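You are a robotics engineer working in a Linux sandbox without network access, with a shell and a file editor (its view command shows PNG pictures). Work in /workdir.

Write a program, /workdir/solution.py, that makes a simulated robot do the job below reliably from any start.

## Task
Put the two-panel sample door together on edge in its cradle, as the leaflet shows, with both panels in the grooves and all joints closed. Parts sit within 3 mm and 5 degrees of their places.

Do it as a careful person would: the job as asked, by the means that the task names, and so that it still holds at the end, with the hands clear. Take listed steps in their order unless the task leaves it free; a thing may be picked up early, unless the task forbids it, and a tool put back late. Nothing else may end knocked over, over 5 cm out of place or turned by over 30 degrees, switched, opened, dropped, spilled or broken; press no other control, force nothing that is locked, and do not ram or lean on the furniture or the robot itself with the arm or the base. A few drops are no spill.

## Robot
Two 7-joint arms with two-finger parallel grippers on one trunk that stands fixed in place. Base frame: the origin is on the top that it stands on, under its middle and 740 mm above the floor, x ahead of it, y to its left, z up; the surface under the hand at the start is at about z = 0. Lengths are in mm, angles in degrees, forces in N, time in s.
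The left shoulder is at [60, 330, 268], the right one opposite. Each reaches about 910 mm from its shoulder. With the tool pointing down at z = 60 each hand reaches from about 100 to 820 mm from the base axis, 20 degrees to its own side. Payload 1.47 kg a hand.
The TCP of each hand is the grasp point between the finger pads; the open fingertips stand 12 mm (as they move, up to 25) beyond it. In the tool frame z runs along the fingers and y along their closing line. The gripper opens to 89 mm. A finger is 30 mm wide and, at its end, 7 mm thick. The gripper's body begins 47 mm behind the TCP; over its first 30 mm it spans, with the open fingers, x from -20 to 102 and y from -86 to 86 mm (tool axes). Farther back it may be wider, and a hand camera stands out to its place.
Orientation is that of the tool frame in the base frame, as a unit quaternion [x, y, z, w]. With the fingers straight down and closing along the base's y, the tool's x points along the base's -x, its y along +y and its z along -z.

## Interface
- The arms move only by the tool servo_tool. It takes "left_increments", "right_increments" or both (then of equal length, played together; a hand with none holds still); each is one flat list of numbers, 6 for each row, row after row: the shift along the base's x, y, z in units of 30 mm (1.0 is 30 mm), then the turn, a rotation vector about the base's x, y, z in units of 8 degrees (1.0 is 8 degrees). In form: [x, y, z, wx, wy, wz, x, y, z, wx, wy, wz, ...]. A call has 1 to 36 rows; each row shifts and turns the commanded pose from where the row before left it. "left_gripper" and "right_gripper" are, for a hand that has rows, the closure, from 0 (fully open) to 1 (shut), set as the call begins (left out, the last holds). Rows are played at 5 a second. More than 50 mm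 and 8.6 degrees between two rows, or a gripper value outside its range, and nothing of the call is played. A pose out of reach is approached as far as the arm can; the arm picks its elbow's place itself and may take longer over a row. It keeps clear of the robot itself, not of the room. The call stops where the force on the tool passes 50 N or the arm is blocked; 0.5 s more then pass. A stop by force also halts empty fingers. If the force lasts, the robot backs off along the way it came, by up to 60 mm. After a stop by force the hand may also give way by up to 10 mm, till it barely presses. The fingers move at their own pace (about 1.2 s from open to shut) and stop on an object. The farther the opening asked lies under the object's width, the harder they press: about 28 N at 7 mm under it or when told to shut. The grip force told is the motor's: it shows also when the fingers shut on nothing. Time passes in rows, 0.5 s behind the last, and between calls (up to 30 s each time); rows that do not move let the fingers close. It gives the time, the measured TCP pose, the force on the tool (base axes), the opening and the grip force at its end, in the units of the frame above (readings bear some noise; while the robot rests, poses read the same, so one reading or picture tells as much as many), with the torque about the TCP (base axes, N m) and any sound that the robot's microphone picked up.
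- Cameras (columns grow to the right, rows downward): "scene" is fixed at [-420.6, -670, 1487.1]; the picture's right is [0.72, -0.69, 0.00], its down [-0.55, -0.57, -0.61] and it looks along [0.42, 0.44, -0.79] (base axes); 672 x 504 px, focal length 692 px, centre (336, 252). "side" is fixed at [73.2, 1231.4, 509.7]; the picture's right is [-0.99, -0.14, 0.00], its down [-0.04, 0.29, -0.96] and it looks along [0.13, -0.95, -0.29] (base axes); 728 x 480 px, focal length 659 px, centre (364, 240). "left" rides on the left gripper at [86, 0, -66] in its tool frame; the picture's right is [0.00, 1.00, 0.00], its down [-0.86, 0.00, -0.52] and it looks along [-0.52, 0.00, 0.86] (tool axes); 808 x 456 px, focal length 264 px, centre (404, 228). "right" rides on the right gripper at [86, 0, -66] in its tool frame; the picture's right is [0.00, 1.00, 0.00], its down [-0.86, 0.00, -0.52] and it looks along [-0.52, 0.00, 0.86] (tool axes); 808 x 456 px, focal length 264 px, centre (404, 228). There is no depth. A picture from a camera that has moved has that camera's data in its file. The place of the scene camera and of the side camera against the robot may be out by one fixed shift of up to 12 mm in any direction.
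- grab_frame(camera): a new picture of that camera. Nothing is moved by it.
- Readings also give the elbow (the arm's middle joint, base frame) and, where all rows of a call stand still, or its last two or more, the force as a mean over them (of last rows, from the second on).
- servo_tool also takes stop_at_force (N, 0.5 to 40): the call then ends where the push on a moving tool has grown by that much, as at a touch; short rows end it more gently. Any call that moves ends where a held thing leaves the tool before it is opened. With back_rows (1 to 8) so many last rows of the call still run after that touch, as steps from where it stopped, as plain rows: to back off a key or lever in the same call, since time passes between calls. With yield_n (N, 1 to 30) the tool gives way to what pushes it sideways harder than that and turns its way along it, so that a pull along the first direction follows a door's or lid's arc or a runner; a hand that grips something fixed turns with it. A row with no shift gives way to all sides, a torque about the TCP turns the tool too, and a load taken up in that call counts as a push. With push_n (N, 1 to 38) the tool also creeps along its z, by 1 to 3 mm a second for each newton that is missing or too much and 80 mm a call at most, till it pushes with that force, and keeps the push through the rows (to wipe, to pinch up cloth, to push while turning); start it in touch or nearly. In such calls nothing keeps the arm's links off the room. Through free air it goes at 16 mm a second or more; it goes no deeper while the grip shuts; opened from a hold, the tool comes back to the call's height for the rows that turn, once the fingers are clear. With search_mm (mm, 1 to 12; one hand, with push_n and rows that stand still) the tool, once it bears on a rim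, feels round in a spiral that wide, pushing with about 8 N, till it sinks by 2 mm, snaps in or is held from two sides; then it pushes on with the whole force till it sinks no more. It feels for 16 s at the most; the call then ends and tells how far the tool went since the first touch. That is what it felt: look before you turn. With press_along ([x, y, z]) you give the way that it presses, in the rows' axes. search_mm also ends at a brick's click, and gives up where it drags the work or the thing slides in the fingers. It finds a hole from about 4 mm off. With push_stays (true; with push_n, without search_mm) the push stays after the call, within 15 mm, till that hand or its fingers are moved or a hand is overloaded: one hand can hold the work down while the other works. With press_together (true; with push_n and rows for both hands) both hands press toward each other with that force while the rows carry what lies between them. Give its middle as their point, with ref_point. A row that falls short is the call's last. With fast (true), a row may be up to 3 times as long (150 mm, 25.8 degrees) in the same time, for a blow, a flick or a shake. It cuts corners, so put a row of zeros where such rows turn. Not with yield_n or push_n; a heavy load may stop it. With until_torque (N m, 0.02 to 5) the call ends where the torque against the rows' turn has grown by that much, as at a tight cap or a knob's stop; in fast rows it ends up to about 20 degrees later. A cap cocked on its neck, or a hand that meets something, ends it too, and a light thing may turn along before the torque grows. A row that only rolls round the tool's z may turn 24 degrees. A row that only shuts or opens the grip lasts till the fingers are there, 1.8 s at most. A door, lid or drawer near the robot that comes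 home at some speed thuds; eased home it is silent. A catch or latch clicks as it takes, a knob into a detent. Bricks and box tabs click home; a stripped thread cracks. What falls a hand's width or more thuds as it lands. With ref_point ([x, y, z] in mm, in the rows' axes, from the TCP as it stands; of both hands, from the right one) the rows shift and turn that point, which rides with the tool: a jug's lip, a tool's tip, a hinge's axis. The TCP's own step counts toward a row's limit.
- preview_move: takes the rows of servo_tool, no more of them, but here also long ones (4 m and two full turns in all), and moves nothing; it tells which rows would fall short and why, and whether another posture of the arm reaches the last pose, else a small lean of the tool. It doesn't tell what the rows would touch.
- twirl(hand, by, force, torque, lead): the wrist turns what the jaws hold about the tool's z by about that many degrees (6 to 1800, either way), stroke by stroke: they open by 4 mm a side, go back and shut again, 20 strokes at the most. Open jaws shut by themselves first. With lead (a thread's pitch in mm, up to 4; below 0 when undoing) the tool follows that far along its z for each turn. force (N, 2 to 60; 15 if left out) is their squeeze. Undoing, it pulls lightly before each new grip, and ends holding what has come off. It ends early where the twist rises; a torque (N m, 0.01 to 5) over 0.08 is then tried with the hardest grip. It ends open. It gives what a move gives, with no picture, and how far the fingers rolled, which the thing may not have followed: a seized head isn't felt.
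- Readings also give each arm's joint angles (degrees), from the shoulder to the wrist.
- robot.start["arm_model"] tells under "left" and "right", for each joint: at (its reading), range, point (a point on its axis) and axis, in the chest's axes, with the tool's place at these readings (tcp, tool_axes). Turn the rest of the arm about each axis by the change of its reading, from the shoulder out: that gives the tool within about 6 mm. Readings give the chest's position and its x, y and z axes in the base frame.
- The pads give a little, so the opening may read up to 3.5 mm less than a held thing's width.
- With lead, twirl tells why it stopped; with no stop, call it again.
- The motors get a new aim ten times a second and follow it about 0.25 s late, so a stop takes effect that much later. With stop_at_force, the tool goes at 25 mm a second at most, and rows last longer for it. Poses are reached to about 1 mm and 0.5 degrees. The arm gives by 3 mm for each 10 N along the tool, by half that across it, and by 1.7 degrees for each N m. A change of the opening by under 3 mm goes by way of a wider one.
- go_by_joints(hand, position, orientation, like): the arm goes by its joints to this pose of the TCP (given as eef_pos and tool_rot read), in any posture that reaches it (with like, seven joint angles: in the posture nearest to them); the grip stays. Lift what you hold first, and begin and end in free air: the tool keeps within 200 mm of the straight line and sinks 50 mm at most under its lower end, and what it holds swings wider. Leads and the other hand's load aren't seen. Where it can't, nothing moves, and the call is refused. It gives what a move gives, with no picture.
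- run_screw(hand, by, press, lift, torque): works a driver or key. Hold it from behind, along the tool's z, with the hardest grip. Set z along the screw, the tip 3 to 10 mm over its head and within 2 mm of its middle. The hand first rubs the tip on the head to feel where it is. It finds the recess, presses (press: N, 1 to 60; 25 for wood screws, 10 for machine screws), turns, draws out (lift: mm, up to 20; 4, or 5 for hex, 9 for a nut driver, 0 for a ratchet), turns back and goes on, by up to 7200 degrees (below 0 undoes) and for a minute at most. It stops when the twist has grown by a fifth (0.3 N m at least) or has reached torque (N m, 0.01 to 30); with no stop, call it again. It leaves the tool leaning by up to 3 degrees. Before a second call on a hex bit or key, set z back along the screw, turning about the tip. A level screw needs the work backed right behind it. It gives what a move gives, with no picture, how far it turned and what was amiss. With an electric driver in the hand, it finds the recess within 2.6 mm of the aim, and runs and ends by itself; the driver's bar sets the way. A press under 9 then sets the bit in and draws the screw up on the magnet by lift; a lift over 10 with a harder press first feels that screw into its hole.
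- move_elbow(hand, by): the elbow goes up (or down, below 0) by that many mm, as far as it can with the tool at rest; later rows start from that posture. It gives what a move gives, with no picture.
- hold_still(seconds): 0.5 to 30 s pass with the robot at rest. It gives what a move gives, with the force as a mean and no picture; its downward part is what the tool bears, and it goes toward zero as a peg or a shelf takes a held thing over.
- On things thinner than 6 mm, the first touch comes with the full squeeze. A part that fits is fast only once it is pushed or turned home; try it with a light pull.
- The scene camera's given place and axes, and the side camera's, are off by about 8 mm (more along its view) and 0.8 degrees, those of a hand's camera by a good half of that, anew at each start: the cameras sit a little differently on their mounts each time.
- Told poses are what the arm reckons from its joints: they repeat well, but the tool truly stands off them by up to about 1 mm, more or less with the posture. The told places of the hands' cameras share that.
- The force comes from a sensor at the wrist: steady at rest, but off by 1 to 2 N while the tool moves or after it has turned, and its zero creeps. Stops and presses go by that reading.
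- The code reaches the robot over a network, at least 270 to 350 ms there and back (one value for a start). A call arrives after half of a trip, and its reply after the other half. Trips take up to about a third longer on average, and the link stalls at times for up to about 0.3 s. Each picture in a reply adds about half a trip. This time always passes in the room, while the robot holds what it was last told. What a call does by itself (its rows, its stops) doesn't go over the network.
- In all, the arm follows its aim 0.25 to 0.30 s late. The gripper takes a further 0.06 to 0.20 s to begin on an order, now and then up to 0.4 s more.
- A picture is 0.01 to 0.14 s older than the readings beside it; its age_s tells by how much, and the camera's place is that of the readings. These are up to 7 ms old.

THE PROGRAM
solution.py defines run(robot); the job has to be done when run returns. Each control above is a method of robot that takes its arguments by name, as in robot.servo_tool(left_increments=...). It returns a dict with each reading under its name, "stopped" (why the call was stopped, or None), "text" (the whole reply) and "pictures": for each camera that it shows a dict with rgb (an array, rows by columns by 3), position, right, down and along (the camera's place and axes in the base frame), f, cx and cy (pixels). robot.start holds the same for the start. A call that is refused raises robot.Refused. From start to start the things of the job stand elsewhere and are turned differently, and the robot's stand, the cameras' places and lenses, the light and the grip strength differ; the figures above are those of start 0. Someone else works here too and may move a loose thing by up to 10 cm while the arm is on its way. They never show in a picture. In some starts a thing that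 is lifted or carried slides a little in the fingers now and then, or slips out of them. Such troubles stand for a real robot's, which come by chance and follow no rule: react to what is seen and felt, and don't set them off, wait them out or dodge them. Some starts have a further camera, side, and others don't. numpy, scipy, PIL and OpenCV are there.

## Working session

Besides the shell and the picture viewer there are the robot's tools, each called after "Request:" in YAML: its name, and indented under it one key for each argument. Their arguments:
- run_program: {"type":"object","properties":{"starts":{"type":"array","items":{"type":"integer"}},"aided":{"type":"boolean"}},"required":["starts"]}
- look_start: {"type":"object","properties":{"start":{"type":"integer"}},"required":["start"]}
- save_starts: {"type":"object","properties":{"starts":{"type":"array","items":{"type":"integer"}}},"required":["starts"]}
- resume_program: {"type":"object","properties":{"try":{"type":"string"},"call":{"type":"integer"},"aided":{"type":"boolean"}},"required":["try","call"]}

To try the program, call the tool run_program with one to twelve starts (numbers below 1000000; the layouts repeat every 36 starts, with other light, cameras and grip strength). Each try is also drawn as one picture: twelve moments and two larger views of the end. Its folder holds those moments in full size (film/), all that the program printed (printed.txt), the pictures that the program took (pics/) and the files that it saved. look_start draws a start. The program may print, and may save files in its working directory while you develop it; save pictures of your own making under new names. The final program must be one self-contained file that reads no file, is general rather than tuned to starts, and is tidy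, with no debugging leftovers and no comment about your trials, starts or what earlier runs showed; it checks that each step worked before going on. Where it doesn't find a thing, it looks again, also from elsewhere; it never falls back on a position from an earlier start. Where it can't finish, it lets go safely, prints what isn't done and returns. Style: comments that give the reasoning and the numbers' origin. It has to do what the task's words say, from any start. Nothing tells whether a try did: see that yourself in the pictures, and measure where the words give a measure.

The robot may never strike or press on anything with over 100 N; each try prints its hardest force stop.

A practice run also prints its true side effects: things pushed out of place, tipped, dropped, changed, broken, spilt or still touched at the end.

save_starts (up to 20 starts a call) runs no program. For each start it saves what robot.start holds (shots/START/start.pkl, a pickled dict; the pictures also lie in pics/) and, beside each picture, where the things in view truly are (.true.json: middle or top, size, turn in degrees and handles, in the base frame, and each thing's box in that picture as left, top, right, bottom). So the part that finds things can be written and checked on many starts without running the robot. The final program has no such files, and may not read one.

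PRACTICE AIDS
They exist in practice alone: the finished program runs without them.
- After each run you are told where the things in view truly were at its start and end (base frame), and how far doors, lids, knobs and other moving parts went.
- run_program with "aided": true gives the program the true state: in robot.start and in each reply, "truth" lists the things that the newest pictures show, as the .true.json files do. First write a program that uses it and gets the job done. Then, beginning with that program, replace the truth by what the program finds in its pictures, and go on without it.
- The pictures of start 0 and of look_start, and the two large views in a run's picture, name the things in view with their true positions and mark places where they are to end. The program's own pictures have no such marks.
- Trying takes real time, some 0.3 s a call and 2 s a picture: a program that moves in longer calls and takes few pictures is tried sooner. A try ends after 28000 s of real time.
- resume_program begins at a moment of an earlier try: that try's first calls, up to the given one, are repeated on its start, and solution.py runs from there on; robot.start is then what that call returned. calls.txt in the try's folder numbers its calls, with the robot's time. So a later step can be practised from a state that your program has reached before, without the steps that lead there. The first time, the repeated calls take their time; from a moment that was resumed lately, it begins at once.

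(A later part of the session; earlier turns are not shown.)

```bash
cd /workdir && cat src/5_bench.py src/6_grasp.py src/9_dev.py
```

```text
# ----------------------------------------------------------------------------------------------
# The bench: what is known of the things, and the looks that keep it up to date.
# ----------------------------------------------------------------------------------------------

# Camera places (x, y) and the spots they look at, for a first look at all that the arms reach.
OVERVIEW = {
    "left": [(500, 130, 380, 200), (240, 50, 300, 130), (300, 350, 300, 350),
             (530, 450, 390, 450), (430, 740, 360, 640), (170, 660, 260, 620)],
    "right": [(170, -580, 280, -480), (480, -520, 380, -420), (300, -280, 330, -280),
              (530, -180, 390, -150), (220, -50, 330, -50), (380, 150, 380, 150)]}
OVERVIEW_HEIGHT = 470       # the fingers then pass 70 above the leaflet, the tallest thing
SURE = 1.2                  # evidence that settles the grooves; one clear look gives about 0.9
KIT = (STILE, 2), (PANEL, 2), (RAIL, 3)


def block(xs, ys, zs):
    """A box along the base's axes, for a Room."""
    return (pose(), *np.array([xs, ys, zs], float).T)


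class Bench:
    """The robot and what is known of the things around it."""

    def __init__(self, robot):
        self.robot, self.state = robot, robot.start
        self.random = np.random.default_rng(0)
        self.hands = [Hand("left", self), Hand("right", self)]
        self.bodies, self.cradle, self.overview, self.extent = [], None, [], None
        self.surveyed = False
        self.unsure = []        # places where something seems to have changed
        self.setbacks = 0       # steps that have failed in a row
        # Till they have been seen, anything may stand on the table, and a wall right behind it.
        self.fences = [block((200, FAR), both(FAR), (0, 275)),
                       block((680, FAR), both(FAR), (0, FAR))]

    def call(self, control, **arguments):
        """Run one of the robot's controls; returns why it was stopped, or None."""
        self.state = getattr(self.robot, control)(**arguments)
        watch(self, control)  # DEV
        return self.state["stopped"]

    def room(self, without=()):
        without = [*without, *(hand.held for hand in self.hands)]
        return Room(self.fences + [(body.pose, *box) for body in self.bodies
                                   if body not in without for box in body.shape.boxes])

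    def having(self, *shapes):
        return [body for body in self.bodies if body.shape in shapes]

    def parts(self):
        return self.having(STILE, PANEL, *RAILS)

    def missing(self):
        """The shapes of which not all parts are known, and how many of each are wanting."""
        wanting = [(shape, count - len(self.having(*(RAILS if shape is RAIL else [shape]))))
                   for shape, count in KIT]
        return [(shape, count) for shape, count in wanting if count > 0]

    def look_over(self, jitter=0):
        """Pictures of the whole table. Their rolls differ, which lets the mounts be measured."""
        views = []
        for hand in self.hands:
            hand.other.park()
            used = np.zeros(3)
            for x, y, *spot in OVERVIEW[hand.name]:
                eye = np.r_[self.random.normal((x, y), jitter), OVERVIEW_HEIGHT]
                planner, found = hand.planner(), []
                for roll in range(0, 360, 30):
                    tool = hand.camera.tool_pose(eye, np.r_[spot, 0], roll)
                    if planner.room.gap(moved(tool, planner.tool_balls)) > 25:
                        found += [(cost + used @ tool[:3, 1] / 2, joints) for cost, joints
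                                  in planner.ranked_postures(tool, hand.joints, margin=20)[:1]]
                if found:
                    hand.travel(min(found, key=first)[1])
                    views.append(hand.snap())
                    used += hand.tool[:3, 1]
        return views

    def look(self, target, direction, distance, hands=None, leeway=25):
        """A picture of a target from about a direction, by whichever hand gets there best.

        Returns a list of that one view, or an empty one if there is no such place.
        """
        sides = unit(np.cross(direction, (0.01, 0.02, 1))) @ turn(direction, np.arange(0, 360, 45))
        eyes = [(off / 20 + 2 * (scale - 1), target + scale * distance * turn(side, off) @ direction)
                for scale in (1, 1.25, 1.6) for off in (0, leeway / 2, leeway)
                for side in sides[:8 if off else 1]]
        found = []
        for hand in hands or self.hands:
            must_park = np.abs(hand.other.joints - PARKED).max() > 25
            found += [(cost + 0.5 * must_park, hand, joints) for cost, joints
                      in hand.vantages(target[None], eyes, hand.planner([PARKED]))]
        for _, hand, joints in sorted(found, key=first)[:6]:
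            hand.other.park()
            if hand.reach(joints) or hand.reach(joints, 18):
                return [hand.snap()]
        log("  no look at", target, direction)  # DEV
        return []

    def look_round(self, target, count, elevation, distance, hands=None):
        azimuth = self.random.uniform(0, 360)
        return [view for i in range(count) for view in
                self.look(target, bearing(azimuth + 360 * i / count, elevation), distance, hands)]

    def lines(self, views):
        """The lines in space at this job's end of the table; another job's things lie beyond."""
        lines = lines_in_space(views)
        return lines[(np.abs(lines - self.cradle.place) < 610).all((1, 2))]

    def survey(self):
        """Find the cradle, measure the cameras' mounts on it, and find all the rest."""
        for hand in self.hands:
            hand.slide(shifted(hand.aim, max(0, 350 - hand.aim[2, 3]) * EZ))
        views, cameras = self.overview, [hand.camera for hand in self.hands]
        for jitter in (0, 40):
            views += self.look_over(jitter)
            calibrate(views)
            self.bodies = find(views, lines_in_space(views), CRADLE, [])
            if not self.bodies:
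                continue
            self.cradle = self.bodies[0]
            if self.cradle.pose[0, 0] < 0:
                self.cradle.pose = self.cradle.pose @ CRADLE.twins[1]
            fit(views, {self.cradle: UPRIGHT}, [], 2, cameras=cameras)
            lines = self.lines(views)
            for shape in (LEAFLET, BLOCK, RACK):
                self.bodies += find(views, lines, shape, self.bodies)
            if len(self.bodies) == len(FIXTURES):
                break
        if self.cradle is None:
            raise Trouble("the cradle is nowhere to be seen")
        self.find_parts(views, lines)
        self.fence_in()
        # Close pictures pin the mounts down along the view, where the high ones can't.
        close = [view for hand in self.hands[::-1]
                 for view in self.look_round(self.cradle.place, 3, 55, 250, [hand])]
        spreads = {body: UPRIGHT if body.shape in FIXTURES else LOOSE
                   for body in self.having(CRADLE, STILE, RAIL)}
        for reach in (4, 2):
            fit(views + close, spreads, self.bodies, reach, cameras=cameras)
        self.surveyed = True
        log("surveyed", [c.error for c in cameras], self.extent, *[(NAMES[b.shape], b.place.round(1)) for b in self.bodies])  # DEV

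    def fence_in(self):
        """Measure the table's blue top. The wall stands at its far edge."""
        spots = self.cradle.place + grid(range(-500, 600, 10), range(-570, 800, 10), [0])
        blue = 0
        for view in self.overview:
            cells, in_view = view.sight(spots)
            blue = blue + (in_view & (view.warmth[cells] < view.camera.table_warmth + 0.04))
        self.extent = np.percentile(spots[blue >= 3, :2], (0.5, 99.5), axis=0)
        self.fences = [block((self.extent[1, 0], FAR), both(FAR), (0, FAR)),
                       block((150, FAR), (-FAR, self.extent[0, 1] - 10), (0, 60)),
                       block((330, FAR), (-FAR, self.extent[0, 1] - 100), (0, 275))]

    def find_parts(self, views, lines):
        """Add the missing parts that the views show."""
        for rack, slot in itertools.product(self.having(RACK), RACK_SLOTS):
            # A panel in a slot of the rack can only lean, and slide along the slot.
            if len(self.having(PANEL)) < 2:
                panel = find_near(views, PANEL, rack.pose @ slot, self.bodies,
                                  (1.5, 6, 0.1, 0.05, 3, 0.5), pivot=(0, 0, -62))
                self.bodies += [panel] if panel else []
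        for shape, count in self.missing():
            self.bodies += find(views, lines, shape, self.bodies, count)

    def has_gone(self, views, part):
        """Whether pictures that should show a part, to within a few mm, fail to do so."""
        trial = Body(part.shape, part.pose)
        others = [body for body in self.bodies if body is not part]
        views = [view for view in views if length(view.eye - part.place) < 600]
        fit(views, {trial: SNUG}, others, 6)
        shown, expected = support(views, trial, others)
        if expected > 50 and shown < 0.5 * expected: log("  doubt", NAMES[part.shape], part.place, len(views), round(shown), expected, difference(part.pose, trial.pose))  # DEV
        return expected > 50 and (shown < 0.33 * expected or apart(part.pose, trial.pose)[0] > 4)

    def notice(self, view):
        """Note where a part on the table seems to have gone."""
        self.unsure += [part.place for part in self.parts()
                        if all(hand.held is not part for hand in self.hands)
                        and self.has_gone([view], part)]

    def forget(self, part):
        log("  FORGET", NAMES[part.shape], part.place)  # DEV
        self.bodies.remove(part)
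        self.unsure.append(part.place)

    def search(self):
        """Look round wherever something seems to have changed, and then, for as long as a part
        is missing, all over the table."""
        visited = np.full((1, 2), FAR)
        for attempt in range(6):
            places = [place[:2] for place in self.unsure if length(visited - place[:2]).min() > 130]
            if places:
                visited = np.r_[visited, places[:1]]
                views = self.look_round(np.r_[places[0], 20], 5, 62, 400)
            elif self.missing() and attempt < len(visited) + 1:
                views = self.look_over(40)
            else:
                break
            if len(views) > 2:
                for part in self.parts():
                    if self.has_gone(views, part):
                        self.forget(part)
                if self.missing():
                    self.find_parts(views, self.lines(views))
            log("searched", places[:1], *[(NAMES[b.shape], b.place.round(1)) for b in self.parts()])  # DEV
        self.unsure = []

    def inspect(self, part, hands=None):
        """Measure a part closely, from both sides."""
        # The looks go across its length; aslant at a panel's faces or a standing rail's edges.
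        along = part.pose[:3, part.shape.high.argmax()]
        across, up = unit(np.cross(along, EZ)), EZ
        if abs(along[2]) > 0.7:
            across = unit(part.pose[:3, 1 if part.shape in RAILS else 0] * (1, 1, 0))
            up = EZ + 0.6 * np.cross(EZ, across * np.sign(across[0]))
        distance = 230 if part.shape is STILE else 190
        views = [view for side in both(1) for view in
                 self.look(part.place, unit(side * across + up), distance, hands)]
        if len(views) < 2:
            views += self.look_round(part.place, 3, 65, distance + 40)
        others = [body for body in self.bodies if body is not part]
        seen = find_near(views, part.shape, part.pose, others, (2, 2, 2, 1, 1, 1))
        log("  recheck", NAMES[part.shape], len(views), part.place, seen and (difference(part.pose, seen.pose), round(seen.share, 2)))  # DEV
        if seen is None:
            self.forget(part)
            raise Trouble("a part is no longer where it was")
        part.pose = seen.pose
        return views

    def read_grooves(self):
        """The rail that most likely has two grooves, and by how much evidence that reading, with
        the likelier side for each of the others, beats the next best."""
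        rails = self.having(*RAILS)
        gains = np.array([rail.grooves.min() for rail in rails] + [0.0] * (3 - len(rails)))
        twin = (rails + [None] * 3)[gains.argmax()]
        return twin, min([np.ptp(np.sort(gains)[-2:])]
                         + [np.ptp(rail.grooves) for rail in rails if rail is not twin])

    def tell_rails_apart(self):
        """Look at the sides of new rails, and name all by the grooves seen so far."""
        for rail in self.having(RAIL):
            rail.grooves = groove_signs(self.inspect(rail), rail, self.bodies)
            rail.shape = END_RAIL
        twin = self.read_grooves()[0]
        for rail in self.having(*RAILS):
            rail.shape = TWIN_RAIL if rail is twin else END_RAIL
            if rail is not twin and rail.grooves[0] > rail.grooves[1]:
                rail.pose, rail.grooves = rail.pose @ pose(axes=turn(EZ, 180)), rail.grooves[::-1]
        log("grooves", *[(r.place.round(), r.grooves) for r in self.having(*RAILS)])  # DEV
# ----------------------------------------------------------------------------------------------
# Grasps. A grasp is the tool's pose in the part's frame. One is picked that suits both where
# the part lies and where it has to go: a flat rail, say, is taken with the tool leaning by
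# 45 degrees, and stands upright once the tool leans by 45 degrees the other way.
# ----------------------------------------------------------------------------------------------

LIFT = 70           # straight way up from a grasp, and down to one
LEAST_DIP = -0.42   # the tool points down by 25 degrees or more, or the wrist would meet the table
LEAST_GAP = 1.7     # between the fingers and other things, which are known to about 1
PAD = grid(np.linspace(-15, 15, 7), [0], np.linspace(-36, 0, 9))      # from the fingertip

GRASP = np.dtype([("pose", float, (4, 4)), ("width", float), ("cost", float), ("firm", bool),
                  ("opening", float), ("gap", float)])
Transfer = namedtuple("Transfer", "cost hand grasp origin goal pick place")
Stroke = namedtuple("Stroke", "opening joints")     # the fingers and the arm above a grasp


def grasps_across(size, axis):
    """Tool poses and costs for gripping a box along an axis, with enough of the pads on it."""
    thin, _, long = np.eye(3)[np.argsort(size * (1, 1, 1.5))]       # a tenon counts as long
    across, on_faces = np.cross(axis, long), axis.max() > 0.99
    spots = [np.linspace(*both(0.85 * half), 11 if 30 < half < 100 else 19)
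             for half in (max(long @ size, 25), max(np.abs(across) @ size, 10))]
    spots = grid(*spots, [0]) @ np.array([long, across, axis])
    axes = [np.c_[np.cross(side * axis, along), side * axis, along]
            for along in turn(axis, np.arange(0, 360, 15)) @ long for side in both(1)]
    at_tips = pose(spots[:, None], axes).reshape(-1, 4, 4)
    pads = carry(at_tips, PAD)
    touching = (np.abs(pads) < size).all(-1)
    middle = (pads * touching[..., None]).sum(1) / (touching.sum(1, keepdims=True) + 1e-9)
    costs = 2 * np.maximum(0, 0.7 - touching.mean(1)) + length(middle) / 70
    good = touching.mean(1) > min(0.18, touching.mean(1).max() / 3)
    if axis @ thin < 0.99:
        # The pads must bear on both lips of a groove, or on both edges, or the part rolls.
        needed = HALF_GROOVE if on_faces else abs(np.sign(axis) * size @ across)
        spare = np.minimum((pads @ across).max(1), -(pads @ across).min(1)) - needed
        good &= spare > 3
        costs += np.maximum(0, 5 - spare) / 3
    return at_tips[good] @ pose(-fingertip(2 * np.abs(axis) @ size) * EZ), costs[good]


@cache
def grasps_of(shape):
    """All grasps of a shape, as a table.

    The firm ones close on opposite faces of its body. The others take a tenon, or opposite
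    edges of a part that leans on something; they are only good for laying it down elsewhere.
    """
    thin, wide, long = np.eye(3)[np.argsort(shape.high)]
    boxes, found = [(pose(), *box) for box in shape.boxes], []
    axes = [thin, *(turn(long, np.arange(-45, 46, 15)) @ wide)]
    for (i, (low, high)), axis in itertools.product(enumerate(shape.boxes), axes):
        width, on_faces = np.abs(axis) @ (high - low), axis.max() > 0.99
        if width < FULL_OPENING - 20:
            tools, costs = grasps_across((high - low) / 2, axis)
            tools, costs = shifted(tools, (low + high) / 2), costs + 2 * (i > 0) + 2 * (not on_faces)
            good = ((Room(boxes).gap(moved(tools, PALM_BALLS), table=-FAR) > 8)
                    & (Room(boxes[:i]).gap(moved(tools, finger_balls(width)), table=-FAR) > 2))
            found += [(tool, width, cost, i == 0 and on_faces, 0, 0)
                      for tool, cost in zip(tools[good], costs[good])]
    return np.rec.array(found, GRASP)


def is_square(grasp):
    """Whether a grasp closes on faces, and not on edges."""
    return np.abs(grasp[:3, 1]).max() > 0.99


def squared(grip):
    """A part's pose in the tool frame, once the pads have centred it and laid it flat."""
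    axes = grip[:3, :3]
    normal = axes[:, np.abs(axes[1]).argmax()]
    if is_square(inverse(grip)):
        axes = Rotation.align_vectors(np.sign(normal[1]) * EY, normal)[0].as_matrix() @ axes
    return pose(grip[:3, 3] * (1, 0, 1), axes)


def raised(tools, by):
    """Tool poses lifted as straight up as the plane of their pads allows."""
    closing = tools[..., :3, 1]
    return pose(by * unit(EZ - closing * closing[..., 2:])) @ tools


def finger_room(room, tools, width):
    """For grasp poses: the best opening to come and go with, and the least gap that it leaves."""
    table = -1      # its height is known better than any part's, and a light touch does no harm
    plays = np.array([12, 7, 4])
    gaps = np.minimum(room.gap(moved(tools, hand_balls(width)), 10, table), plays[:, None] - 1)
    free = gaps[0] > 0
    for play, gap in zip(plays, gaps if free.any() else []):
        way = np.array([raised(tools[free], by) for by in (0, 15, 35, LIFT)])
        on_way = room.gap(moved(way, hand_balls(width + 2 * play)), 10, table).min(0)
        gap[free] = np.minimum(gap[free], on_way) + play / 50
    return width + 2 * plays[gaps.argmax(0)], gaps.max(0)


def with_room(room, where, grasps):
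    """Those grasps of a part in a given pose that leave the hand room, each with its opening
    and gap, and their indices."""
    tools, grasps = where @ grasps.pose, grasps.copy()
    grasps.gap, dipped = 0, tools[:, 2, 2] < LEAST_DIP
    for width in np.unique(grasps.width[dipped]):
        some = dipped & (grasps.width == width)
        grasps.opening[some], grasps.gap[some] = finger_room(room, tools[some], width)
    index = np.flatnonzero(grasps.gap > LEAST_GAP)
    return grasps[index], index


def plan_transfer(bench, part, grasps, goal, rise):
    """The best way to take a part by one of its usable grasps to a goal pose, onto which it
    comes straight down from `rise` above; None if no grasp suits both."""
    room, options = bench.room([part]), []
    for end in goal @ np.array(part.shape.twins):
        gives, index = with_room(room, end, grasps)
        costs = (gives.cost + 1.5 / np.minimum(gives.gap, grasps.gap[index])
                 + 4 + 2 * ((part.pose + end) @ gives.pose)[:, 2, 2]
                 + bench.setbacks * bench.random.random(len(index)) / 2)    # try something else
        best = {}       # for each direction of the tool, the best place on the part
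        for i in np.argsort(costs):
            best.setdefault(gives.pose[i, :3, :3].tobytes(), i)
        options += [(costs[i], grasps[index[i]], end, gives.opening[i]) for i in best.values()]
    planners = {hand: hand.planner([PARKED], [part]) for hand in bench.hands}
    best, blocked = None, dict.fromkeys(bench.hands, 0)
    for cost, grasp, end, release in sorted(options, key=first):
        if best and cost + 0.5 > best.cost:
            break
        pick, place = part.pose @ grasp.pose, end @ grasp.pose
        for hand, planner in planners.items():
            planner.tool_balls = hand_balls(grasp.opening)
            take = planner.stroke(raised(pick, LIFT), pick)
            give = take and planner.stroke(shifted(place, rise * EZ), place, take[1])
            if not give or (best and best.cost < cost + take[0] + give[0] + 0.1) or blocked[hand] > 2:
                continue
            reached = planner.path(PARKED, take[1], 18, bench.random)
            planner.tool_balls = np.r_[hand_balls(grasp.width),
                                       part_balls(part.shape, inverse(grasp.pose))]
            if reached and planner.path(take[1], give[1], 18, bench.random):
                best = Transfer(cost + take[0] + give[0], hand, grasp, part.pose, end,
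                                Stroke(grasp.opening, take[1]), Stroke(release, give[1]))
            else:
                log("    plan without path", hand.name, bool(reached))  # DEV
                blocked[hand] += 1
    return best


def lies_over(upper, lower):
    """Whether one body would be in the way if another were lifted."""
    for by in (4, 8, 12, 18, 25, 35, 50):
        relative = inverse(upper.pose) @ shifted(lower.pose, by * EZ)
        if (upper.shape.holds(carry(relative, lower.shape.points), -1.5).any()
                or lower.shape.holds(carry(inverse(relative), upper.shape.points), -1.5).any()):
            return True
    return False
import pickle, time, os
np.set_printoptions(precision=2, suppress=True, linewidth=200)
_T0 = time.time()
_LOG = {"file": None}


def log(*a):
    text = " ".join("%.2f" % x if isinstance(x, (float, np.floating)) else str(x) for x in a)
    if os.environ.get("OFFLINE"):
        print(text)
        return
    with open("log.txt", "a") as f:
        f.write("[c%d p%d t%d u%d] %s\n" % (_LOG.get("call", 0), _LOG.get("pic", -1), _LOG.get("t", 0), time.process_time(), " ".join(text.split())))


def record(*a):
    if os.environ.get("OFFLINE"):
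        return
    def slim(x):
        if isinstance(x, dict):
            return {k: v for k, v in x.items() if k not in ("rgb", "pictures", "text")}
        return x
    with open("record.pkl", "ab") as f:
        pickle.dump([slim(x) for x in a], f)


VERBOSE = False
NAMES = {CRADLE: "cradle", BLOCK: "block", RACK: "rack", LEAFLET: "leaflet", STILE: "stile", PANEL: "panel", RAIL: "rail", END_RAIL: "endrail", TWIN_RAIL: "twin"}
GROOVE_LOG = []
_SEEN = {}


class Spy:
    def __init__(self, robot):
        self.robot, self.start, self.Refused, self.count = robot, robot.start, robot.Refused, 0
        record("start", robot.start, {h: {k: v for k, v in robot.start["pictures"][h].items() if k != "rgb"} for h in ("left", "right")})

    def __getattr__(self, name):
        def call(**arguments):
            reply = getattr(self.robot, name)(**arguments)
            self.count += 1
            _LOG["call"], _LOG["t"] = self.count, reply.get("t", _LOG.get("t", 0))
            if name == "grab_frame":
                _LOG["pic"] = _LOG.get("pic", -1) + 1
                record("truth", _LOG["pic"], reply.get("truth"))
            return reply
        return call


def watch(bench, control):
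    extra = {k: v for k, v in bench.state.items() if "sound" in k or "hear" in k}
    if extra or bench.state["stopped"]:
        log("    text", extra, bench.state["text"][:260].replace("\n", " "))
```

```bash
cd /workdir && sed -n 1,300p src/2_vision.py
```

```text
# ----------------------------------------------------------------------------------------------
# Vision. Straight edges are matched between pictures into lines in space, the known shapes are
# tried along these lines, and the best tries are fitted to the edges to a fraction of a pixel.
# ----------------------------------------------------------------------------------------------

# Spreads (three shifts, three turns) that the fits allow. The first two are the robot's own
# figures for a camera's mount and for the tool's true place against the told one.
MOUNT_SPREAD = np.array([4, 4, 6, 0.5, 0.5, 0.5])
VIEW_SPREAD = np.array([0.6, 0.6, 0.6, 0.1, 0.1, 0.1])
LOOSE = np.array([30, 30, 30, 20, 20, 20.0])
SNUG = np.array([1, 1, 1, 0.3, 0.3, 0.3])
UPRIGHT = np.array([30, 30, 0.02, 0.01, 0.01, 20])


def told_pose(picture):
    axes = Rotation.from_matrix(np.c_[picture["right"], picture["down"], picture["along"]])
    return pose(picture["position"], axes.as_matrix())


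class Camera:
    """A hand's camera: its told place in the tool frame and the error of that place."""

    def __init__(self, picture, tool):
        self.mount = inverse(tool) @ told_pose(picture)
        self.error, self.table_warmth = np.zeros(6), 0

    def tool_pose(self, eye, target, roll):
        """The tool's pose for a look at the target, which then shows 8 degrees above the
        picture's middle, away from the fingers."""
        along = unit(target - eye)
        right = unit(np.cross(along, EX + 0.01 * EY))
        axes = np.c_[right, np.cross(along, right), along] @ turn(EZ, roll) @ turn(EX, -8)
        return pose(eye, axes) @ inverse(self.mount)

    def takes_in(self, tool, points):
        """Which points lie well inside the picture, and above the fingertips in it."""
        x, y, z = carry(inverse(tool @ self.mount), points).T
        return (np.abs(x) < 1.35 * z) & (y > -0.75 * z) & ((y < 0.1 * z) | (np.abs(x) > 0.6 * z + y))


class View:
    """One picture with its camera's pose. robot_balls mark what the robot itself covers."""

    def __init__(self, camera, picture, robot_balls):
        self.camera, self.told, self.tweak = camera, told_pose(picture), np.zeros(6)
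        self.focal, self.centre = picture["f"], np.array([picture["cx"], picture["cy"]]) - 0.5
        self.rgb = np.ascontiguousarray(picture["rgb"], np.uint8)
        self.size = np.array(self.rgb.shape[1::-1])
        self.robot_balls = robot_balls

    @property
    def pose(self):
        return self.told @ nudge(self.camera.error + self.tweak)

    @property
    def eye(self):
        return self.pose[:3, 3]

    def rays(self, pixels):
        flat = (pixels - self.centre) / self.focal
        return unit(np.concatenate([flat, np.ones_like(flat[..., :1])], -1)) @ self.pose[:3, :3].T

    def project(self, points):
        """Pixels of points; those behind the camera land far outside the picture."""
        where = self.pose
        local = (points - where[:3, 3]) @ where[:3, :3]
        return self.centre + self.focal * local[..., :2] / np.maximum(local[..., 2:], 1e-3)

    def cells(self, pixels):
        """Array indices of pixels. Those outside fall on the rim, where nothing counts as seen."""
        whole = (pixels + 0.5).clip(0, self.size - 1).astype(int)
        return whole[..., 1], whole[..., 0]

    @cached_property
    def clear_to(self):
        """For each pixel, how far its ray goes before it meets the robot."""
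        coarse = np.stack(np.meshgrid(*[np.arange(1.5, n, 4) for n in self.size]), -1)
        rays, clear = self.rays(coarse), np.full(coarse.shape[:2], FAR, np.uint16)
        for offset, radius in zip(self.robot_balls[:, :3] - self.eye, self.robot_balls[:, 3] + 2):
            if length(offset) > radius + 15:        # not the balls round this very camera
                covered = rays @ offset > np.sqrt(offset @ offset - radius ** 2)
                clear[covered] = np.minimum(clear[covered], length(offset) - radius)
        clear = cv2.morphologyEx(clear, cv2.MORPH_OPEN, np.ones((3, 3)))
        clear = cv2.resize(clear, self.size.tolist(), interpolation=cv2.INTER_NEAREST)
        return np.pad(clear[3:-3, 3:-3], 3)

    def sight(self, points):
        """The cells in which points in space lie, and whether they are in view there."""
        cells = self.cells(self.project(points))
        return cells, length(points - self.eye) < self.clear_to[cells]

    @cached_property
    def warmth(self):
        """Red against blue, which tells the kit from the blue table in light and shade alike."""
        red, _, blue = cv2.split(cv2.blur(self.rgb, (3, 3)).astype(np.float32))
        return (red - blue) / (red + blue + 10)

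    @cached_property
    def nearness(self):
        """For eight directions of an edge, how near each pixel is to such an edge (0 to 255)."""
        smooth = cv2.GaussianBlur(self.rgb, (0, 0), 0.7)
        rows, columns = np.nonzero(cv2.Canny(smooth, 40, 90, L2gradient=True))
        slope = (cv2.Sobel(smooth, cv2.CV_32F, 0, 1) - 1j * cv2.Sobel(smooth, cv2.CV_32F, 1, 0))
        double_angle = np.angle((slope[rows, columns] ** 2).sum(1), deg=True)
        maps = []
        for direction in range(0, 360, 45):
            alike = np.abs(wrap(double_angle - direction)) < 45
            canvas = np.ones(self.rgb.shape[:2], np.uint8)
            canvas[rows[alike], columns[alike]] = 0
            maps.append(255 * np.exp(-(cv2.distanceTransform(canvas, cv2.DIST_L2, 3) / 2.2) ** 2))
        return np.array(maps, np.uint8)

    @cached_property
    def strokes(self):
        """End pixels of the straight edges in brightness and in colour."""
        channels = self.rgb[..., 1], (self.warmth * 250 + 110).clip(0, 255).astype(np.uint8)
        found = [cv2.createLineSegmentDetector().detect(c.copy())[0] for c in channels]
        ends = np.concatenate([f for f in found if f is not None] + [np.zeros((0, 1, 4))])
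        ends = ends.reshape(-1, 2, 2)
        clear = self.clear_to[self.cells(ends.mean(1))] > self.eye[2] - 50
        return ends[clear & (length(ends[:, 1] - ends[:, 0]) > 18)]

    def edginess(self, points, tangents):
        """How well edges through points in space show here (0 to 1), and which are in view."""
        pixels = self.project(points)
        way = self.project(points + tangents) - pixels
        direction = np.round(np.arctan2(way[..., 1], way[..., 0]) * 8 / np.pi).astype(int) % 8
        cells = self.cells(pixels)
        in_view = length(points - self.eye) < self.clear_to[cells]
        return self.nearness[(direction, *cells)] / 255, in_view

    def unhidden(self, points, bodies):
        """Which of some points are in view and hidden by none of the bodies."""
        shows = self.sight(points)[1]
        for body in bodies:
            local = carry(inverse(body.pose), np.r_[self.eye[None], points[shows]])
            shows[shows] = ~body.shape.hides(local[0], local[1:])
        return shows

    def visible(self, body, bodies):
        """Indices of the body's edge points that nothing known hides."""
        lifted = body.shape.points + 0.2 * body.shape.outward
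        shows = self.unhidden(carry(body.pose, lifted), dict.fromkeys([body, *bodies]))
        if body.shape is PANEL:     # its facets are all of one grey: the outline counts most
            inner = PANEL.hides(eye := (inverse(body.pose) @ self.pose)[:3, 3], 2 * lifted - eye)
            shows &= ~inner | (np.arange(len(shows)) % 4 == 0)
        return np.flatnonzero(shows)

    def crossings(self, body, index, reach):
        """Look across the body's edges for the picture's, up to `reach` pixels to each side.

        Returns, for each point and each half pixel of that way, the exact offset and the slope
        of the edge there (0 for none), and the directions looked in.
        """
        points = carry(body.pose, body.shape.points[index])
        pixels = self.project(points)
        way = unit(self.project(points + body.shape.tangents[index] @ body.pose[:3, :3].T) - pixels)
        across, steps = way[:, ::-1] * (1, -1), np.arange(-reach - 1, reach + 1.1, 0.5)
        profile = 0
        for aside in (-1, 0, 1):
            spots = (pixels + aside * way)[:, None] + steps[:, None] * across[:, None]
            profile = profile + cv2.remap(self.rgb, spots.astype(np.float32), None,
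                                          cv2.INTER_CUBIC, borderMode=cv2.BORDER_REPLICATE) / 3
        # Slopes count against the brightness there, so that edges in the shade weigh as much.
        profile *= 200 / (profile.mean((1, 2), keepdims=True) + 20)
        slope = length(profile[:, 2:] - profile[:, :-2])
        before, here, after = slope[:, :-2], slope[:, 1:-1], slope[:, 2:]
        offsets = steps[2:-2] + (before - after) / np.minimum(before - 2 * here + after, -1e-6) / 4
        peaks = (here > before) & (here >= after)
        return offsets * peaks, here * peaks, across

    def offsets(self, body, index, reach):
        """Offsets to the likeliest edges, their weights and the directions looked in."""
        offsets, slopes, across = self.crossings(body, index, reach)
        best = np.arange(len(index)), (slopes * np.exp(-2 * (offsets / reach) ** 2)).argmax(1)
        return offsets[best], ((slopes[best] - 10) / 25).clip(0, 1), across     # grain stays under 10

    def rates(self, body, index, across):
        """By how many pixels edge points move across for a nudge of the body, and of the view."""
        relative, points = inverse(self.pose) @ body.pose, body.shape.points[index]
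        local = carry(relative, points)
        rate = np.c_[across, -(across * local[:, :2]).sum(1) / local[:, 2]] * self.focal / local[:, 2:]
        own = rate @ relative[:3, :3]
        by_view = -np.c_[rate, np.radians(np.cross(local, rate))]
        return {body: np.c_[own, np.radians(np.cross(points, own))],
                self: by_view, self.camera: by_view}


def calibrate(views):
    """First estimate of the cameras' mounts: rays to the same spot in two pictures must meet."""
    sift, rays = cv2.SIFT_create(1500, contrastThreshold=0.02), []
    spots = [sift.detectAndCompute(cv2.cvtColor(view.rgb, cv2.COLOR_RGB2GRAY),
                                   np.uint8(view.clear_to == FAR)) for view in views]
    for (a, (keys_a, looks_a)), (b, (keys_b, looks_b)) in itertools.combinations(zip(views, spots), 2):
        if min(len(keys_a), len(keys_b)) > 1 and 60 < length(a.eye - b.eye) < 550:
            pairs = np.array([(keys_a[best.queryIdx].pt, keys_b[best.trainIdx].pt) for best, second
                              in cv2.BFMatcher().knnMatch(looks_a, looks_b, 2)
                              if best.distance < 0.8 * second.distance]).reshape(-1, 2, 2)
            rays.append((a, b, pairs - 0.25))       # SIFT's pixels are a quarter off
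    cameras = list(dict.fromkeys(view.camera for view in views))

    def misses(errors):
        for camera, error in zip(cameras, errors.reshape(-1, 6)):
            camera.error = error * MOUNT_SPREAD
        pixels = [errors / 3]
        for a, b, pairs in rays:
            base, ray_b = unit(b.eye - a.eye), b.rays(pairs[:, 1])
            normal_a, normal_b = np.cross(base, a.rays(pairs[:, 0])), np.cross(base, ray_b)
            pixels.append(a.focal * (normal_a * ray_b).sum(1)
                          / np.hypot(length(normal_a), length(normal_b)))
        return np.concatenate(pixels)

    errors = np.zeros(6 * len(cameras))
    for tolerance in (3, 0.5):
        errors = least_squares(misses, errors, loss="cauchy", f_scale=tolerance, max_nfev=15).x
    log("calibrated", (np.abs(misses(errors)) < 0.5).sum(), len(misses(errors)), *[c.error for c in cameras])  # DEV
    misses(errors)
    for camera in cameras:
        # The table is the bluest thing in view, whatever the camera's colour cast.
        camera.table_warmth = np.median([np.percentile(view.warmth, 15)
                                         for view in views if view.camera is camera])
    for view in views:
        del view.clear_to       # it was drawn for the uncorrected camera


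def leap(mover, sights, spread, reach):
    """The nudge of a body or view that brings most points onto edges, of all within reach.

    Thin shadows and the lips of grooves lie a pixel or two apart and would trap a plain fit.
    """
    tables, rates = [np.zeros((1, 4 * reach + 3))], [np.zeros((1, 6))]
    for view, body, index in sights:
        _, slopes, across = view.crossings(body, index, reach)
        merits = np.pad(np.sqrt(((slopes - 10) / 70).clip(0, 1)), ((0, 0), (1, 1)))
        tables.append(cv2.filter2D(merits, -1, np.array([[0.1, 0.6, 1, 0.6, 0.1]])))
        tables[-1][:, [0, -1]] = 0
        rates.append(view.rates(body, index, across)[mover])
    table, rates = np.concatenate(tables), np.concatenate(rates)
    # Line searches along the six axes and along random mixes that are scaled to show alike.
    normal = rates.T @ rates / len(rates) + np.diag(spread ** -2.0)
    ways = np.random.default_rng(0).multivariate_normal(np.zeros(6), inverse(normal), 24)
    ways = np.r_[np.eye(6), inverse(normal), ways]
    ways /= np.maximum(np.abs(rates @ ways.T).max(0), length(ways / spread))[:, None]
    steps = (np.arange(-reach, reach + 0.1, 0.5)[:, None, None] * ways).reshape(-1, 6)
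    best, moves = np.zeros(6), 2 * (steps @ rates.T + reach) + 1.5
    for _ in range(6):
        cells = (moves + 2 * rates @ best).clip(0, 4 * reach + 2).astype(int)
        merits = table[np.arange(len(table)), cells].sum(1) - length((best + steps) / spread) ** 2
        best = best + steps[merits.argmax()]
    return best


def fit(views, spreads, bodies, reach=4, anchors=(), cameras=()):
    """Move bodies till their edges lie on the pictures', which may be `reach` pixels away.

    spreads: the bodies to move, each with how far it may be off, in its own axes.
    bodies: all that may hide them. anchors: bodies that stay, and so pin down the views, which
    may then shift a little. cameras: those whose mounts are fitted too.
    Returns the spread that is left of each moved body.
    """
    def settle():
        for mover, slot in slots.items():
            if mover in origins:
                mover.pose = origins[mover] @ nudge(drift[slot])
            elif mover in cameras:
                mover.error = drift[slot]
            else:
                mover.tweak = drift[slot]

    loose_views = views if anchors or cameras else []
    movers = {**dict.fromkeys(cameras, MOUNT_SPREAD), **dict.fromkeys(loose_views, VIEW_SPREAD),
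              **spreads}
    slots = {mover: np.arange(6) + 6 * i for i, mover in enumerate(movers)}
    prior = np.concatenate(list(movers.values())) ** -2.0
    origins = {body: body.pose for body in spreads}
    drift = np.concatenate([camera.error for camera in cameras]
                           + [view.tweak for view in loose_views] + [np.zeros(6 * len(spreads))])
    sights = [(view, body, index) for view in views for body in [*spreads, *anchors]
              if len(index := view.visible(body, bodies)) > 2]
    for mover in [*loose_views, *spreads]:
        own = [(view, body, index) for view, body, index in sights
               if body is mover or (view is mover and body in (anchors or spreads))]
        drift[slots[mover]] += leap(mover, own, movers[mover], reach)
        settle()
    for near in (2, 1.5, 1.5, 1.5):     # Gauss-Newton steps
        normal, pull = np.diag(prior), -prior * drift
        for view, body, index in sights:
            offsets, weights, across = view.offsets(body, index, near)
            weights = weights / (1 + (3 * offsets / near) ** 2) ** 2
            rates = view.rates(body, index, across)
            jacobian = np.hstack([rates[mover] for mover in rates if mover in slots])
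            slot = np.concatenate([slots[mover] for mover in rates if mover in slots])
            normal[np.ix_(slot, slot)] += jacobian.T @ (jacobian * weights[:, None])
            pull[slot] += jacobian.T @ (weights * offsets)
        drift += np.linalg.solve(normal, pull)
        settle()
    left = np.sqrt(np.diag(inverse(normal)))
    return {body: left[slots[body]] for body in spreads}
```

```bash
cd /workdir && sed -n 300,546p src/2_vision.py
```

```text
def support(views, body, bodies):
    """How many of the body's edge points show in the pictures, and how many should."""
    shown = expected = 0
    for view in views:
        index = view.visible(body, bodies)
        if len(index):
            offsets, weights, _ = view.offsets(body, index, 1.5)
            shown += (np.minimum(4 * weights, 1) * np.exp(-(offsets / 0.9) ** 4)).sum()
            expected += len(index)
    return shown, expected


def lines_in_space(views):
    """End points of the straight edges on which three views or more agree, the best first."""
    found = []
    for view in views:
        ends, tries = view.rays(view.strokes), []
        normals = unit(np.cross(ends[:, 0], ends[:, 1]))
        for other in views:
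            if not 40 < length(other.eye - view.eye) < 600:
                continue
            # A stroke and its camera span a plane; two such planes cut in the edge itself.
            theirs = other.rays(other.strokes)
            planes = unit(np.cross(theirs[:, 0], theirs[:, 1]))
            depths = (planes @ (other.eye - view.eye)) / (ends @ planes.T + 1e-9)
            heights = view.eye[2] + depths * ends[..., 2:]
            i, j = np.nonzero(((heights > -3) & (heights < 350) & (depths > 60)).all(1)
                              & (np.abs(normals @ planes.T) < 0.985))
            lines = view.eye + depths[i, :, j][..., None] * ends[i]
            way = theirs[j, 1] - theirs[j, 0]
            shares = np.einsum("nek,nk->ne", unit(lines - other.eye) - theirs[j, :1], way)
            shares = np.sort(shares, 1) / (way * way).sum(1, keepdims=True)
            overlap = np.ptp(shares.clip(0, 1), axis=1) / np.maximum(1, np.ptp(shares, axis=1))
            keep = (overlap > 0.4) & (np.abs(length(lines[:, 1] - lines[:, 0]) - 235) < 200)
            tries.append((i[keep], lines[keep]))
        if not tries:
            continue
        stroke, lines = map(np.concatenate, zip(*tries))
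        points = np.linspace(lines[:, 0], lines[:, 1], 8, axis=1)
        tangents, merit = unit(lines[:, 1:] - lines[:, :1]), 0
        for other in views:
            shows, in_view = other.edginess(points, tangents)
            merit = merit + (shows * in_view).mean(1) ** 3 - 0.15 * in_view.mean(1)
        order = np.argsort(-merit)
        best = order[np.unique(stroke[order], return_index=True)[1]]
        found += [(merit[i], lines[i], view.eye) for i in best if merit[i] > 1.3]
    found.sort(key=lambda entry: -entry[0] * np.sqrt(length(entry[1][1] - entry[1][0])))
    rest, distinct = np.reshape([(*line, eye) for _, line, eye in found], (-1, 3, 3)), []
    while len(rest):
        # A better line accounts for every stroke that it runs along in that stroke's picture.
        (a, b, _), rest = rest[0], rest[1:]
        distinct.append((a, b))
        eyes = rest[:, 2:]
        ends, ray_a, ray_b = unit(rest[:, :2] - eyes), unit(a - eyes), unit(b - eyes)
        aside = np.abs((ends * unit(np.cross(ray_a, ray_b))).sum(-1)).max(1)
        along = length(ends - (ray_a + ray_b) / 2) / length(ray_b - ray_a)
        rest = rest[(aside * views[0].focal > 2) | (along.max(1) > 0.9)]
    return np.reshape(distinct, (-1, 2, 3))


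def coloured_like(views, shape, points):
    """For sets of points in space, the share of their sightings that has the shape's colour.

    Against the table, wood is warmer by 0.17 to 0.38, primer and paper by 0.12 to 0.24.
    """
    least, most = (0.08, 0.29) if shape in (PANEL, LEAFLET) else (0.13, 1)
    fitting = seen = 0
    for view in views:
        cells, in_view = view.sight(points)
        warmth = view.warmth[cells] - view.camera.table_warmth
        fitting = fitting + (in_view & (warmth > least) & (warmth < most)).sum(-1)
        seen = seen + in_view.sum(-1)
    return fitting / np.maximum(seen, 2 * points.shape[-2])


def poses_along(shape, line):
    """Poses in which one of the shape's ridges runs along a line, in steps of about 7 mm."""
    def frame(ends):
        way = unit(ends[1] - ends[0])
        side = unit(np.cross(EZ + 1e-6 * EX, way))
        return pose(ends[0], np.c_[way, side, np.cross(way, side)])

    rolls = np.arange(0, 360, 3 if shape is PANEL else 9)
    if shape in FIXTURES:
        level = np.c_[line[:, :2], [line[:, 2].mean()] * 2]
        line, rolls = level, rolls[:int(length(level - line).max() < 3)]
    found = [np.zeros((0, 4, 4))]
    for ridge in shape.ridges:
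        whole, seen = length(ridge[1] - ridge[0]), length(line[1] - line[0])
        if 0.3 * whole < seen < whole + 10:
            slides = np.linspace(3, seen - whole - 3, int((whole - seen + 10) / 7) + 2)
            steps = pose(slides[:, None, None] * EX, turn(EX, rolls)).reshape(-1, 4, 4)
            found.append(frame(line) @ steps @ inverse(frame(ridge)))
    found = np.concatenate(found)
    if shape in FIXTURES:
        found = found[(np.abs(found[:, 2, 3]) < 7) & (found[:, 2, 2] > 0.99)]
        found[:, 2, 3] = 0
    return found


def likeness(views, shape, poses):
    """Quick scores of a stack of poses: the share of the sketch that lies on edges."""
    points, tangents, shows = shape.sketch
    points, tangents = carry(poses, points), tangents @ np.swapaxes(poses[:, :3, :3], 1, 2)
    shown = expected = 0
    for view in views:
        cell = (4 * unit(view.eye - points) @ poses[:, :3, :3] + 4.5).astype(int) @ (81, 9, 1)
        edginess, in_view = view.edginess(points, tangents)
        in_view &= shows[cell, np.arange(points.shape[1])]
        shown, expected = shown + (edginess * in_view).sum(1), expected + in_view.sum(1)
    return shown / (expected + 20)


def sunk(body, bodies, depth):
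    """Whether a body would reach that deep into the table or into another body."""
    def enters(a, b):
        local = carry(inverse(b.pose) @ a.pose, a.shape.probes)
        if b.shape in RAILS:        # grooves and mortises may well hold something
            local = local[np.abs(local[:, 1]) < HALF_WIDE - GROOVE_DEPTH - depth]
        elif b.shape is STILE:
            local = local[local[:, 2] < -depth]
        return any(((local > low + depth) & (local < high - depth)).all(1).sum() > 1
                   for low, high in b.shape.boxes)

    return body.points()[:, 2].min() < -depth - 1 or any(
        enters(body, other) or enters(other, body)
        or (other.shape is body.shape is PANEL and length(body.place - other.place) < 25)
        for other in bodies if other is not body)


def afloat(body, bodies):
    """Whether a body would hang in the air, higher up than an unseen part could bear it."""
    points = body.points()
    borne = points[:, 2] < 50
    for other in bodies:
        borne |= other.shape.holds(carry(inverse(other.pose), points), 6)
    round_middle = (points[borne] - body.place) @ (turn(EZ, np.arange(0, 360, 20)) @ EX).T
    return round_middle.max(0, initial=-FAR).min() < -35


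def best_along(views, line, shape, bodies):
    """Quick scores and poses of the best few tries of a shape along a line."""
    middle = line.mean(0)
    views = [view for view in views if view.sight(middle)[1]]
    views = sorted(views, key=lambda view: length(view.eye - middle))[:7]
    core = grid(*np.linspace(shape.low, shape.high, 5)[[1, 3]].T)
    if shape is LEAFLET:
        core = (shape.corners + shape.corners.mean(0)) / 2
    poses = poses_along(shape, line)
    poses = poses[(poses[:, 2, :3] @ shape.corners.T).min(1) + poses[:, 2, 3] > -6]
    poses = poses[coloured_like(views, shape, carry(poses, core)) > 0.65]
    for body in bodies:
        if length(body.points() - middle).min() < 200:
            poses = poses[~body.shape.holds(carry(inverse(body.pose) @ poses, core)).any(1)]
    if not len(poses):
        return []
    scores = likeness(views, shape, poses)
    return [(scores[i], poses[i]) for i in np.argsort(-scores)[:4]]


def best_fit(views, shape, poses, bodies, spread, overlap=2.5):
    """Fit a shape from each of some poses; the body that explains most edges, if any does.

    A true pose shows 0.6 to 0.9 of its edges. A panel's faint sides show less, and so does
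    the rack while the panels in it aren't known.
    """
    least = {RACK: 0.3, PANEL: 0.42}.get(shape, 0.5)
    best, most = None, 15
    for where in poses:
        body = Body(shape, where)
        for reach in (5, 2):
            fit(views, {body: spread}, bodies, reach)
        shown, expected = support(views, body, bodies)
        body.share = shown / (expected + 1)
        if shown - least * expected > most and not sunk(body, bodies, overlap):
            best, most = body, shown - least * expected
    return best


def distinct(shape, poses, count, by):
    """The first few of some poses that put the shape at least so far from one another."""
    kept = []
    for where in poses:
        corners = carry(where @ np.array(shape.twins), grid(*zip(shape.low, shape.high)))
        if all(length(corners - other).max(1).min() > by for _, other in kept):
            kept.append((where, corners[0]))
            if len(kept) == count:
                break
    return [where for where, _ in kept]


def find(views, lines, shape, bodies, most=1):
    """Up to `most` bodies of a shape that aren't among the known ones, the surest first."""
    points = np.linspace(lines[:, 0], lines[:, 1], 5, axis=1)
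    fresh, tries, found = coloured_like(views, shape, points) > 0.15, {}, []
    while len(found) < most:
        known = bodies + found
        for body in known:
            margin = 12 if body.shape is LEAFLET else 2
            fresh &= body.shape.holds(carry(inverse(body.pose), points), margin).mean(1) < 0.7
        for i in np.flatnonzero(fresh):
            if i not in tries and sum(bool(tries[j]) for j in tries if fresh[j]) < 40:
                tries[i] = best_along(views, lines[i], shape, known)
        ranked = sorted(itertools.chain(*tries.values()), key=lambda entry: -entry[0])
        poses = (where for _, where in ranked if not sunk(Body(shape, where), found, 4)
                 and (shape in FIXTURES or not afloat(Body(shape, where), known)))
        body = best_fit(views, shape, distinct(shape, poses, 10, 6), known,
                        UPRIGHT if shape in FIXTURES else LOOSE)
        if body is None:
            break
        found.append(body)
    return found


def find_near(views, shape, guess, bodies, spread, pivot=(0, 0, 0)):
    """The body at about a guessed pose, or None. spread: how far it may be off, in its own
    axes, where it turns about the pivot."""
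    random, pivot, pool = np.random.default_rng(0), pose(pivot), guess[None]
    for scale in (1, 0.4, 0.15):
        steps = pivot @ nudge(random.normal(size=(400, 6)) * spread * scale) @ inverse(pivot)
        pool = np.r_[pool, pool[np.arange(400) % len(pool)] @ steps]
        pool = pool[np.argsort(-likeness(views, shape, pool))]
        pool = np.array(distinct(shape, pool, 8, 2))
    return best_fit(views, shape, [guess, *pool[:3]], bodies, 3 * np.array(spread, float), 7)


def groove_signs(views, rail, bodies):
    """Evidence for (above 0) or against a groove in each narrow side of a rail.

    Across a plain side the brightness runs evenly, to 0.1 of itself; a groove breaks it by 0.4
    to 1.4.
    """
    signs = np.zeros(2)
    for view, (i, side) in itertools.product(views, enumerate(both(HALF_WIDE + 0.3))):
        points = carry(rail.pose, grid(np.linspace(-6, 6, 9), [side], np.linspace(-55, 55, 23)))
        lanes = view.unhidden(points, bodies).reshape(9, -1).all(0)
        pixels = view.project(points).reshape(9, -1, 2)
        (u, v), (du, dv) = unit(pixels[4, 12] - pixels[4, 10]), pixels[-1, 11] - pixels[0, 11]
        breadth = abs(u * dv - v * du)      # under 4 pixels, blur mixes the side with the rest
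        if lanes.sum() > 7 and breadth > 4:
            profile = np.median(cv2.remap(view.rgb[..., 0], pixels[:, lanes].astype(np.float32),
                                          None, cv2.INTER_LINEAR), 1)
            uneven = np.ptp(profile - np.linspace(*profile[[0, -1]], 9)) / (profile.mean() + 1)
            GROOVE_LOG.append((i, breadth, uneven, profile, lanes.mean()))  # DEV
            signs[i] += lanes.mean() * min(1, breadth / 4 - 1) * np.log(uneven.clip(0.1, 1) / 0.26)
    return signs
```

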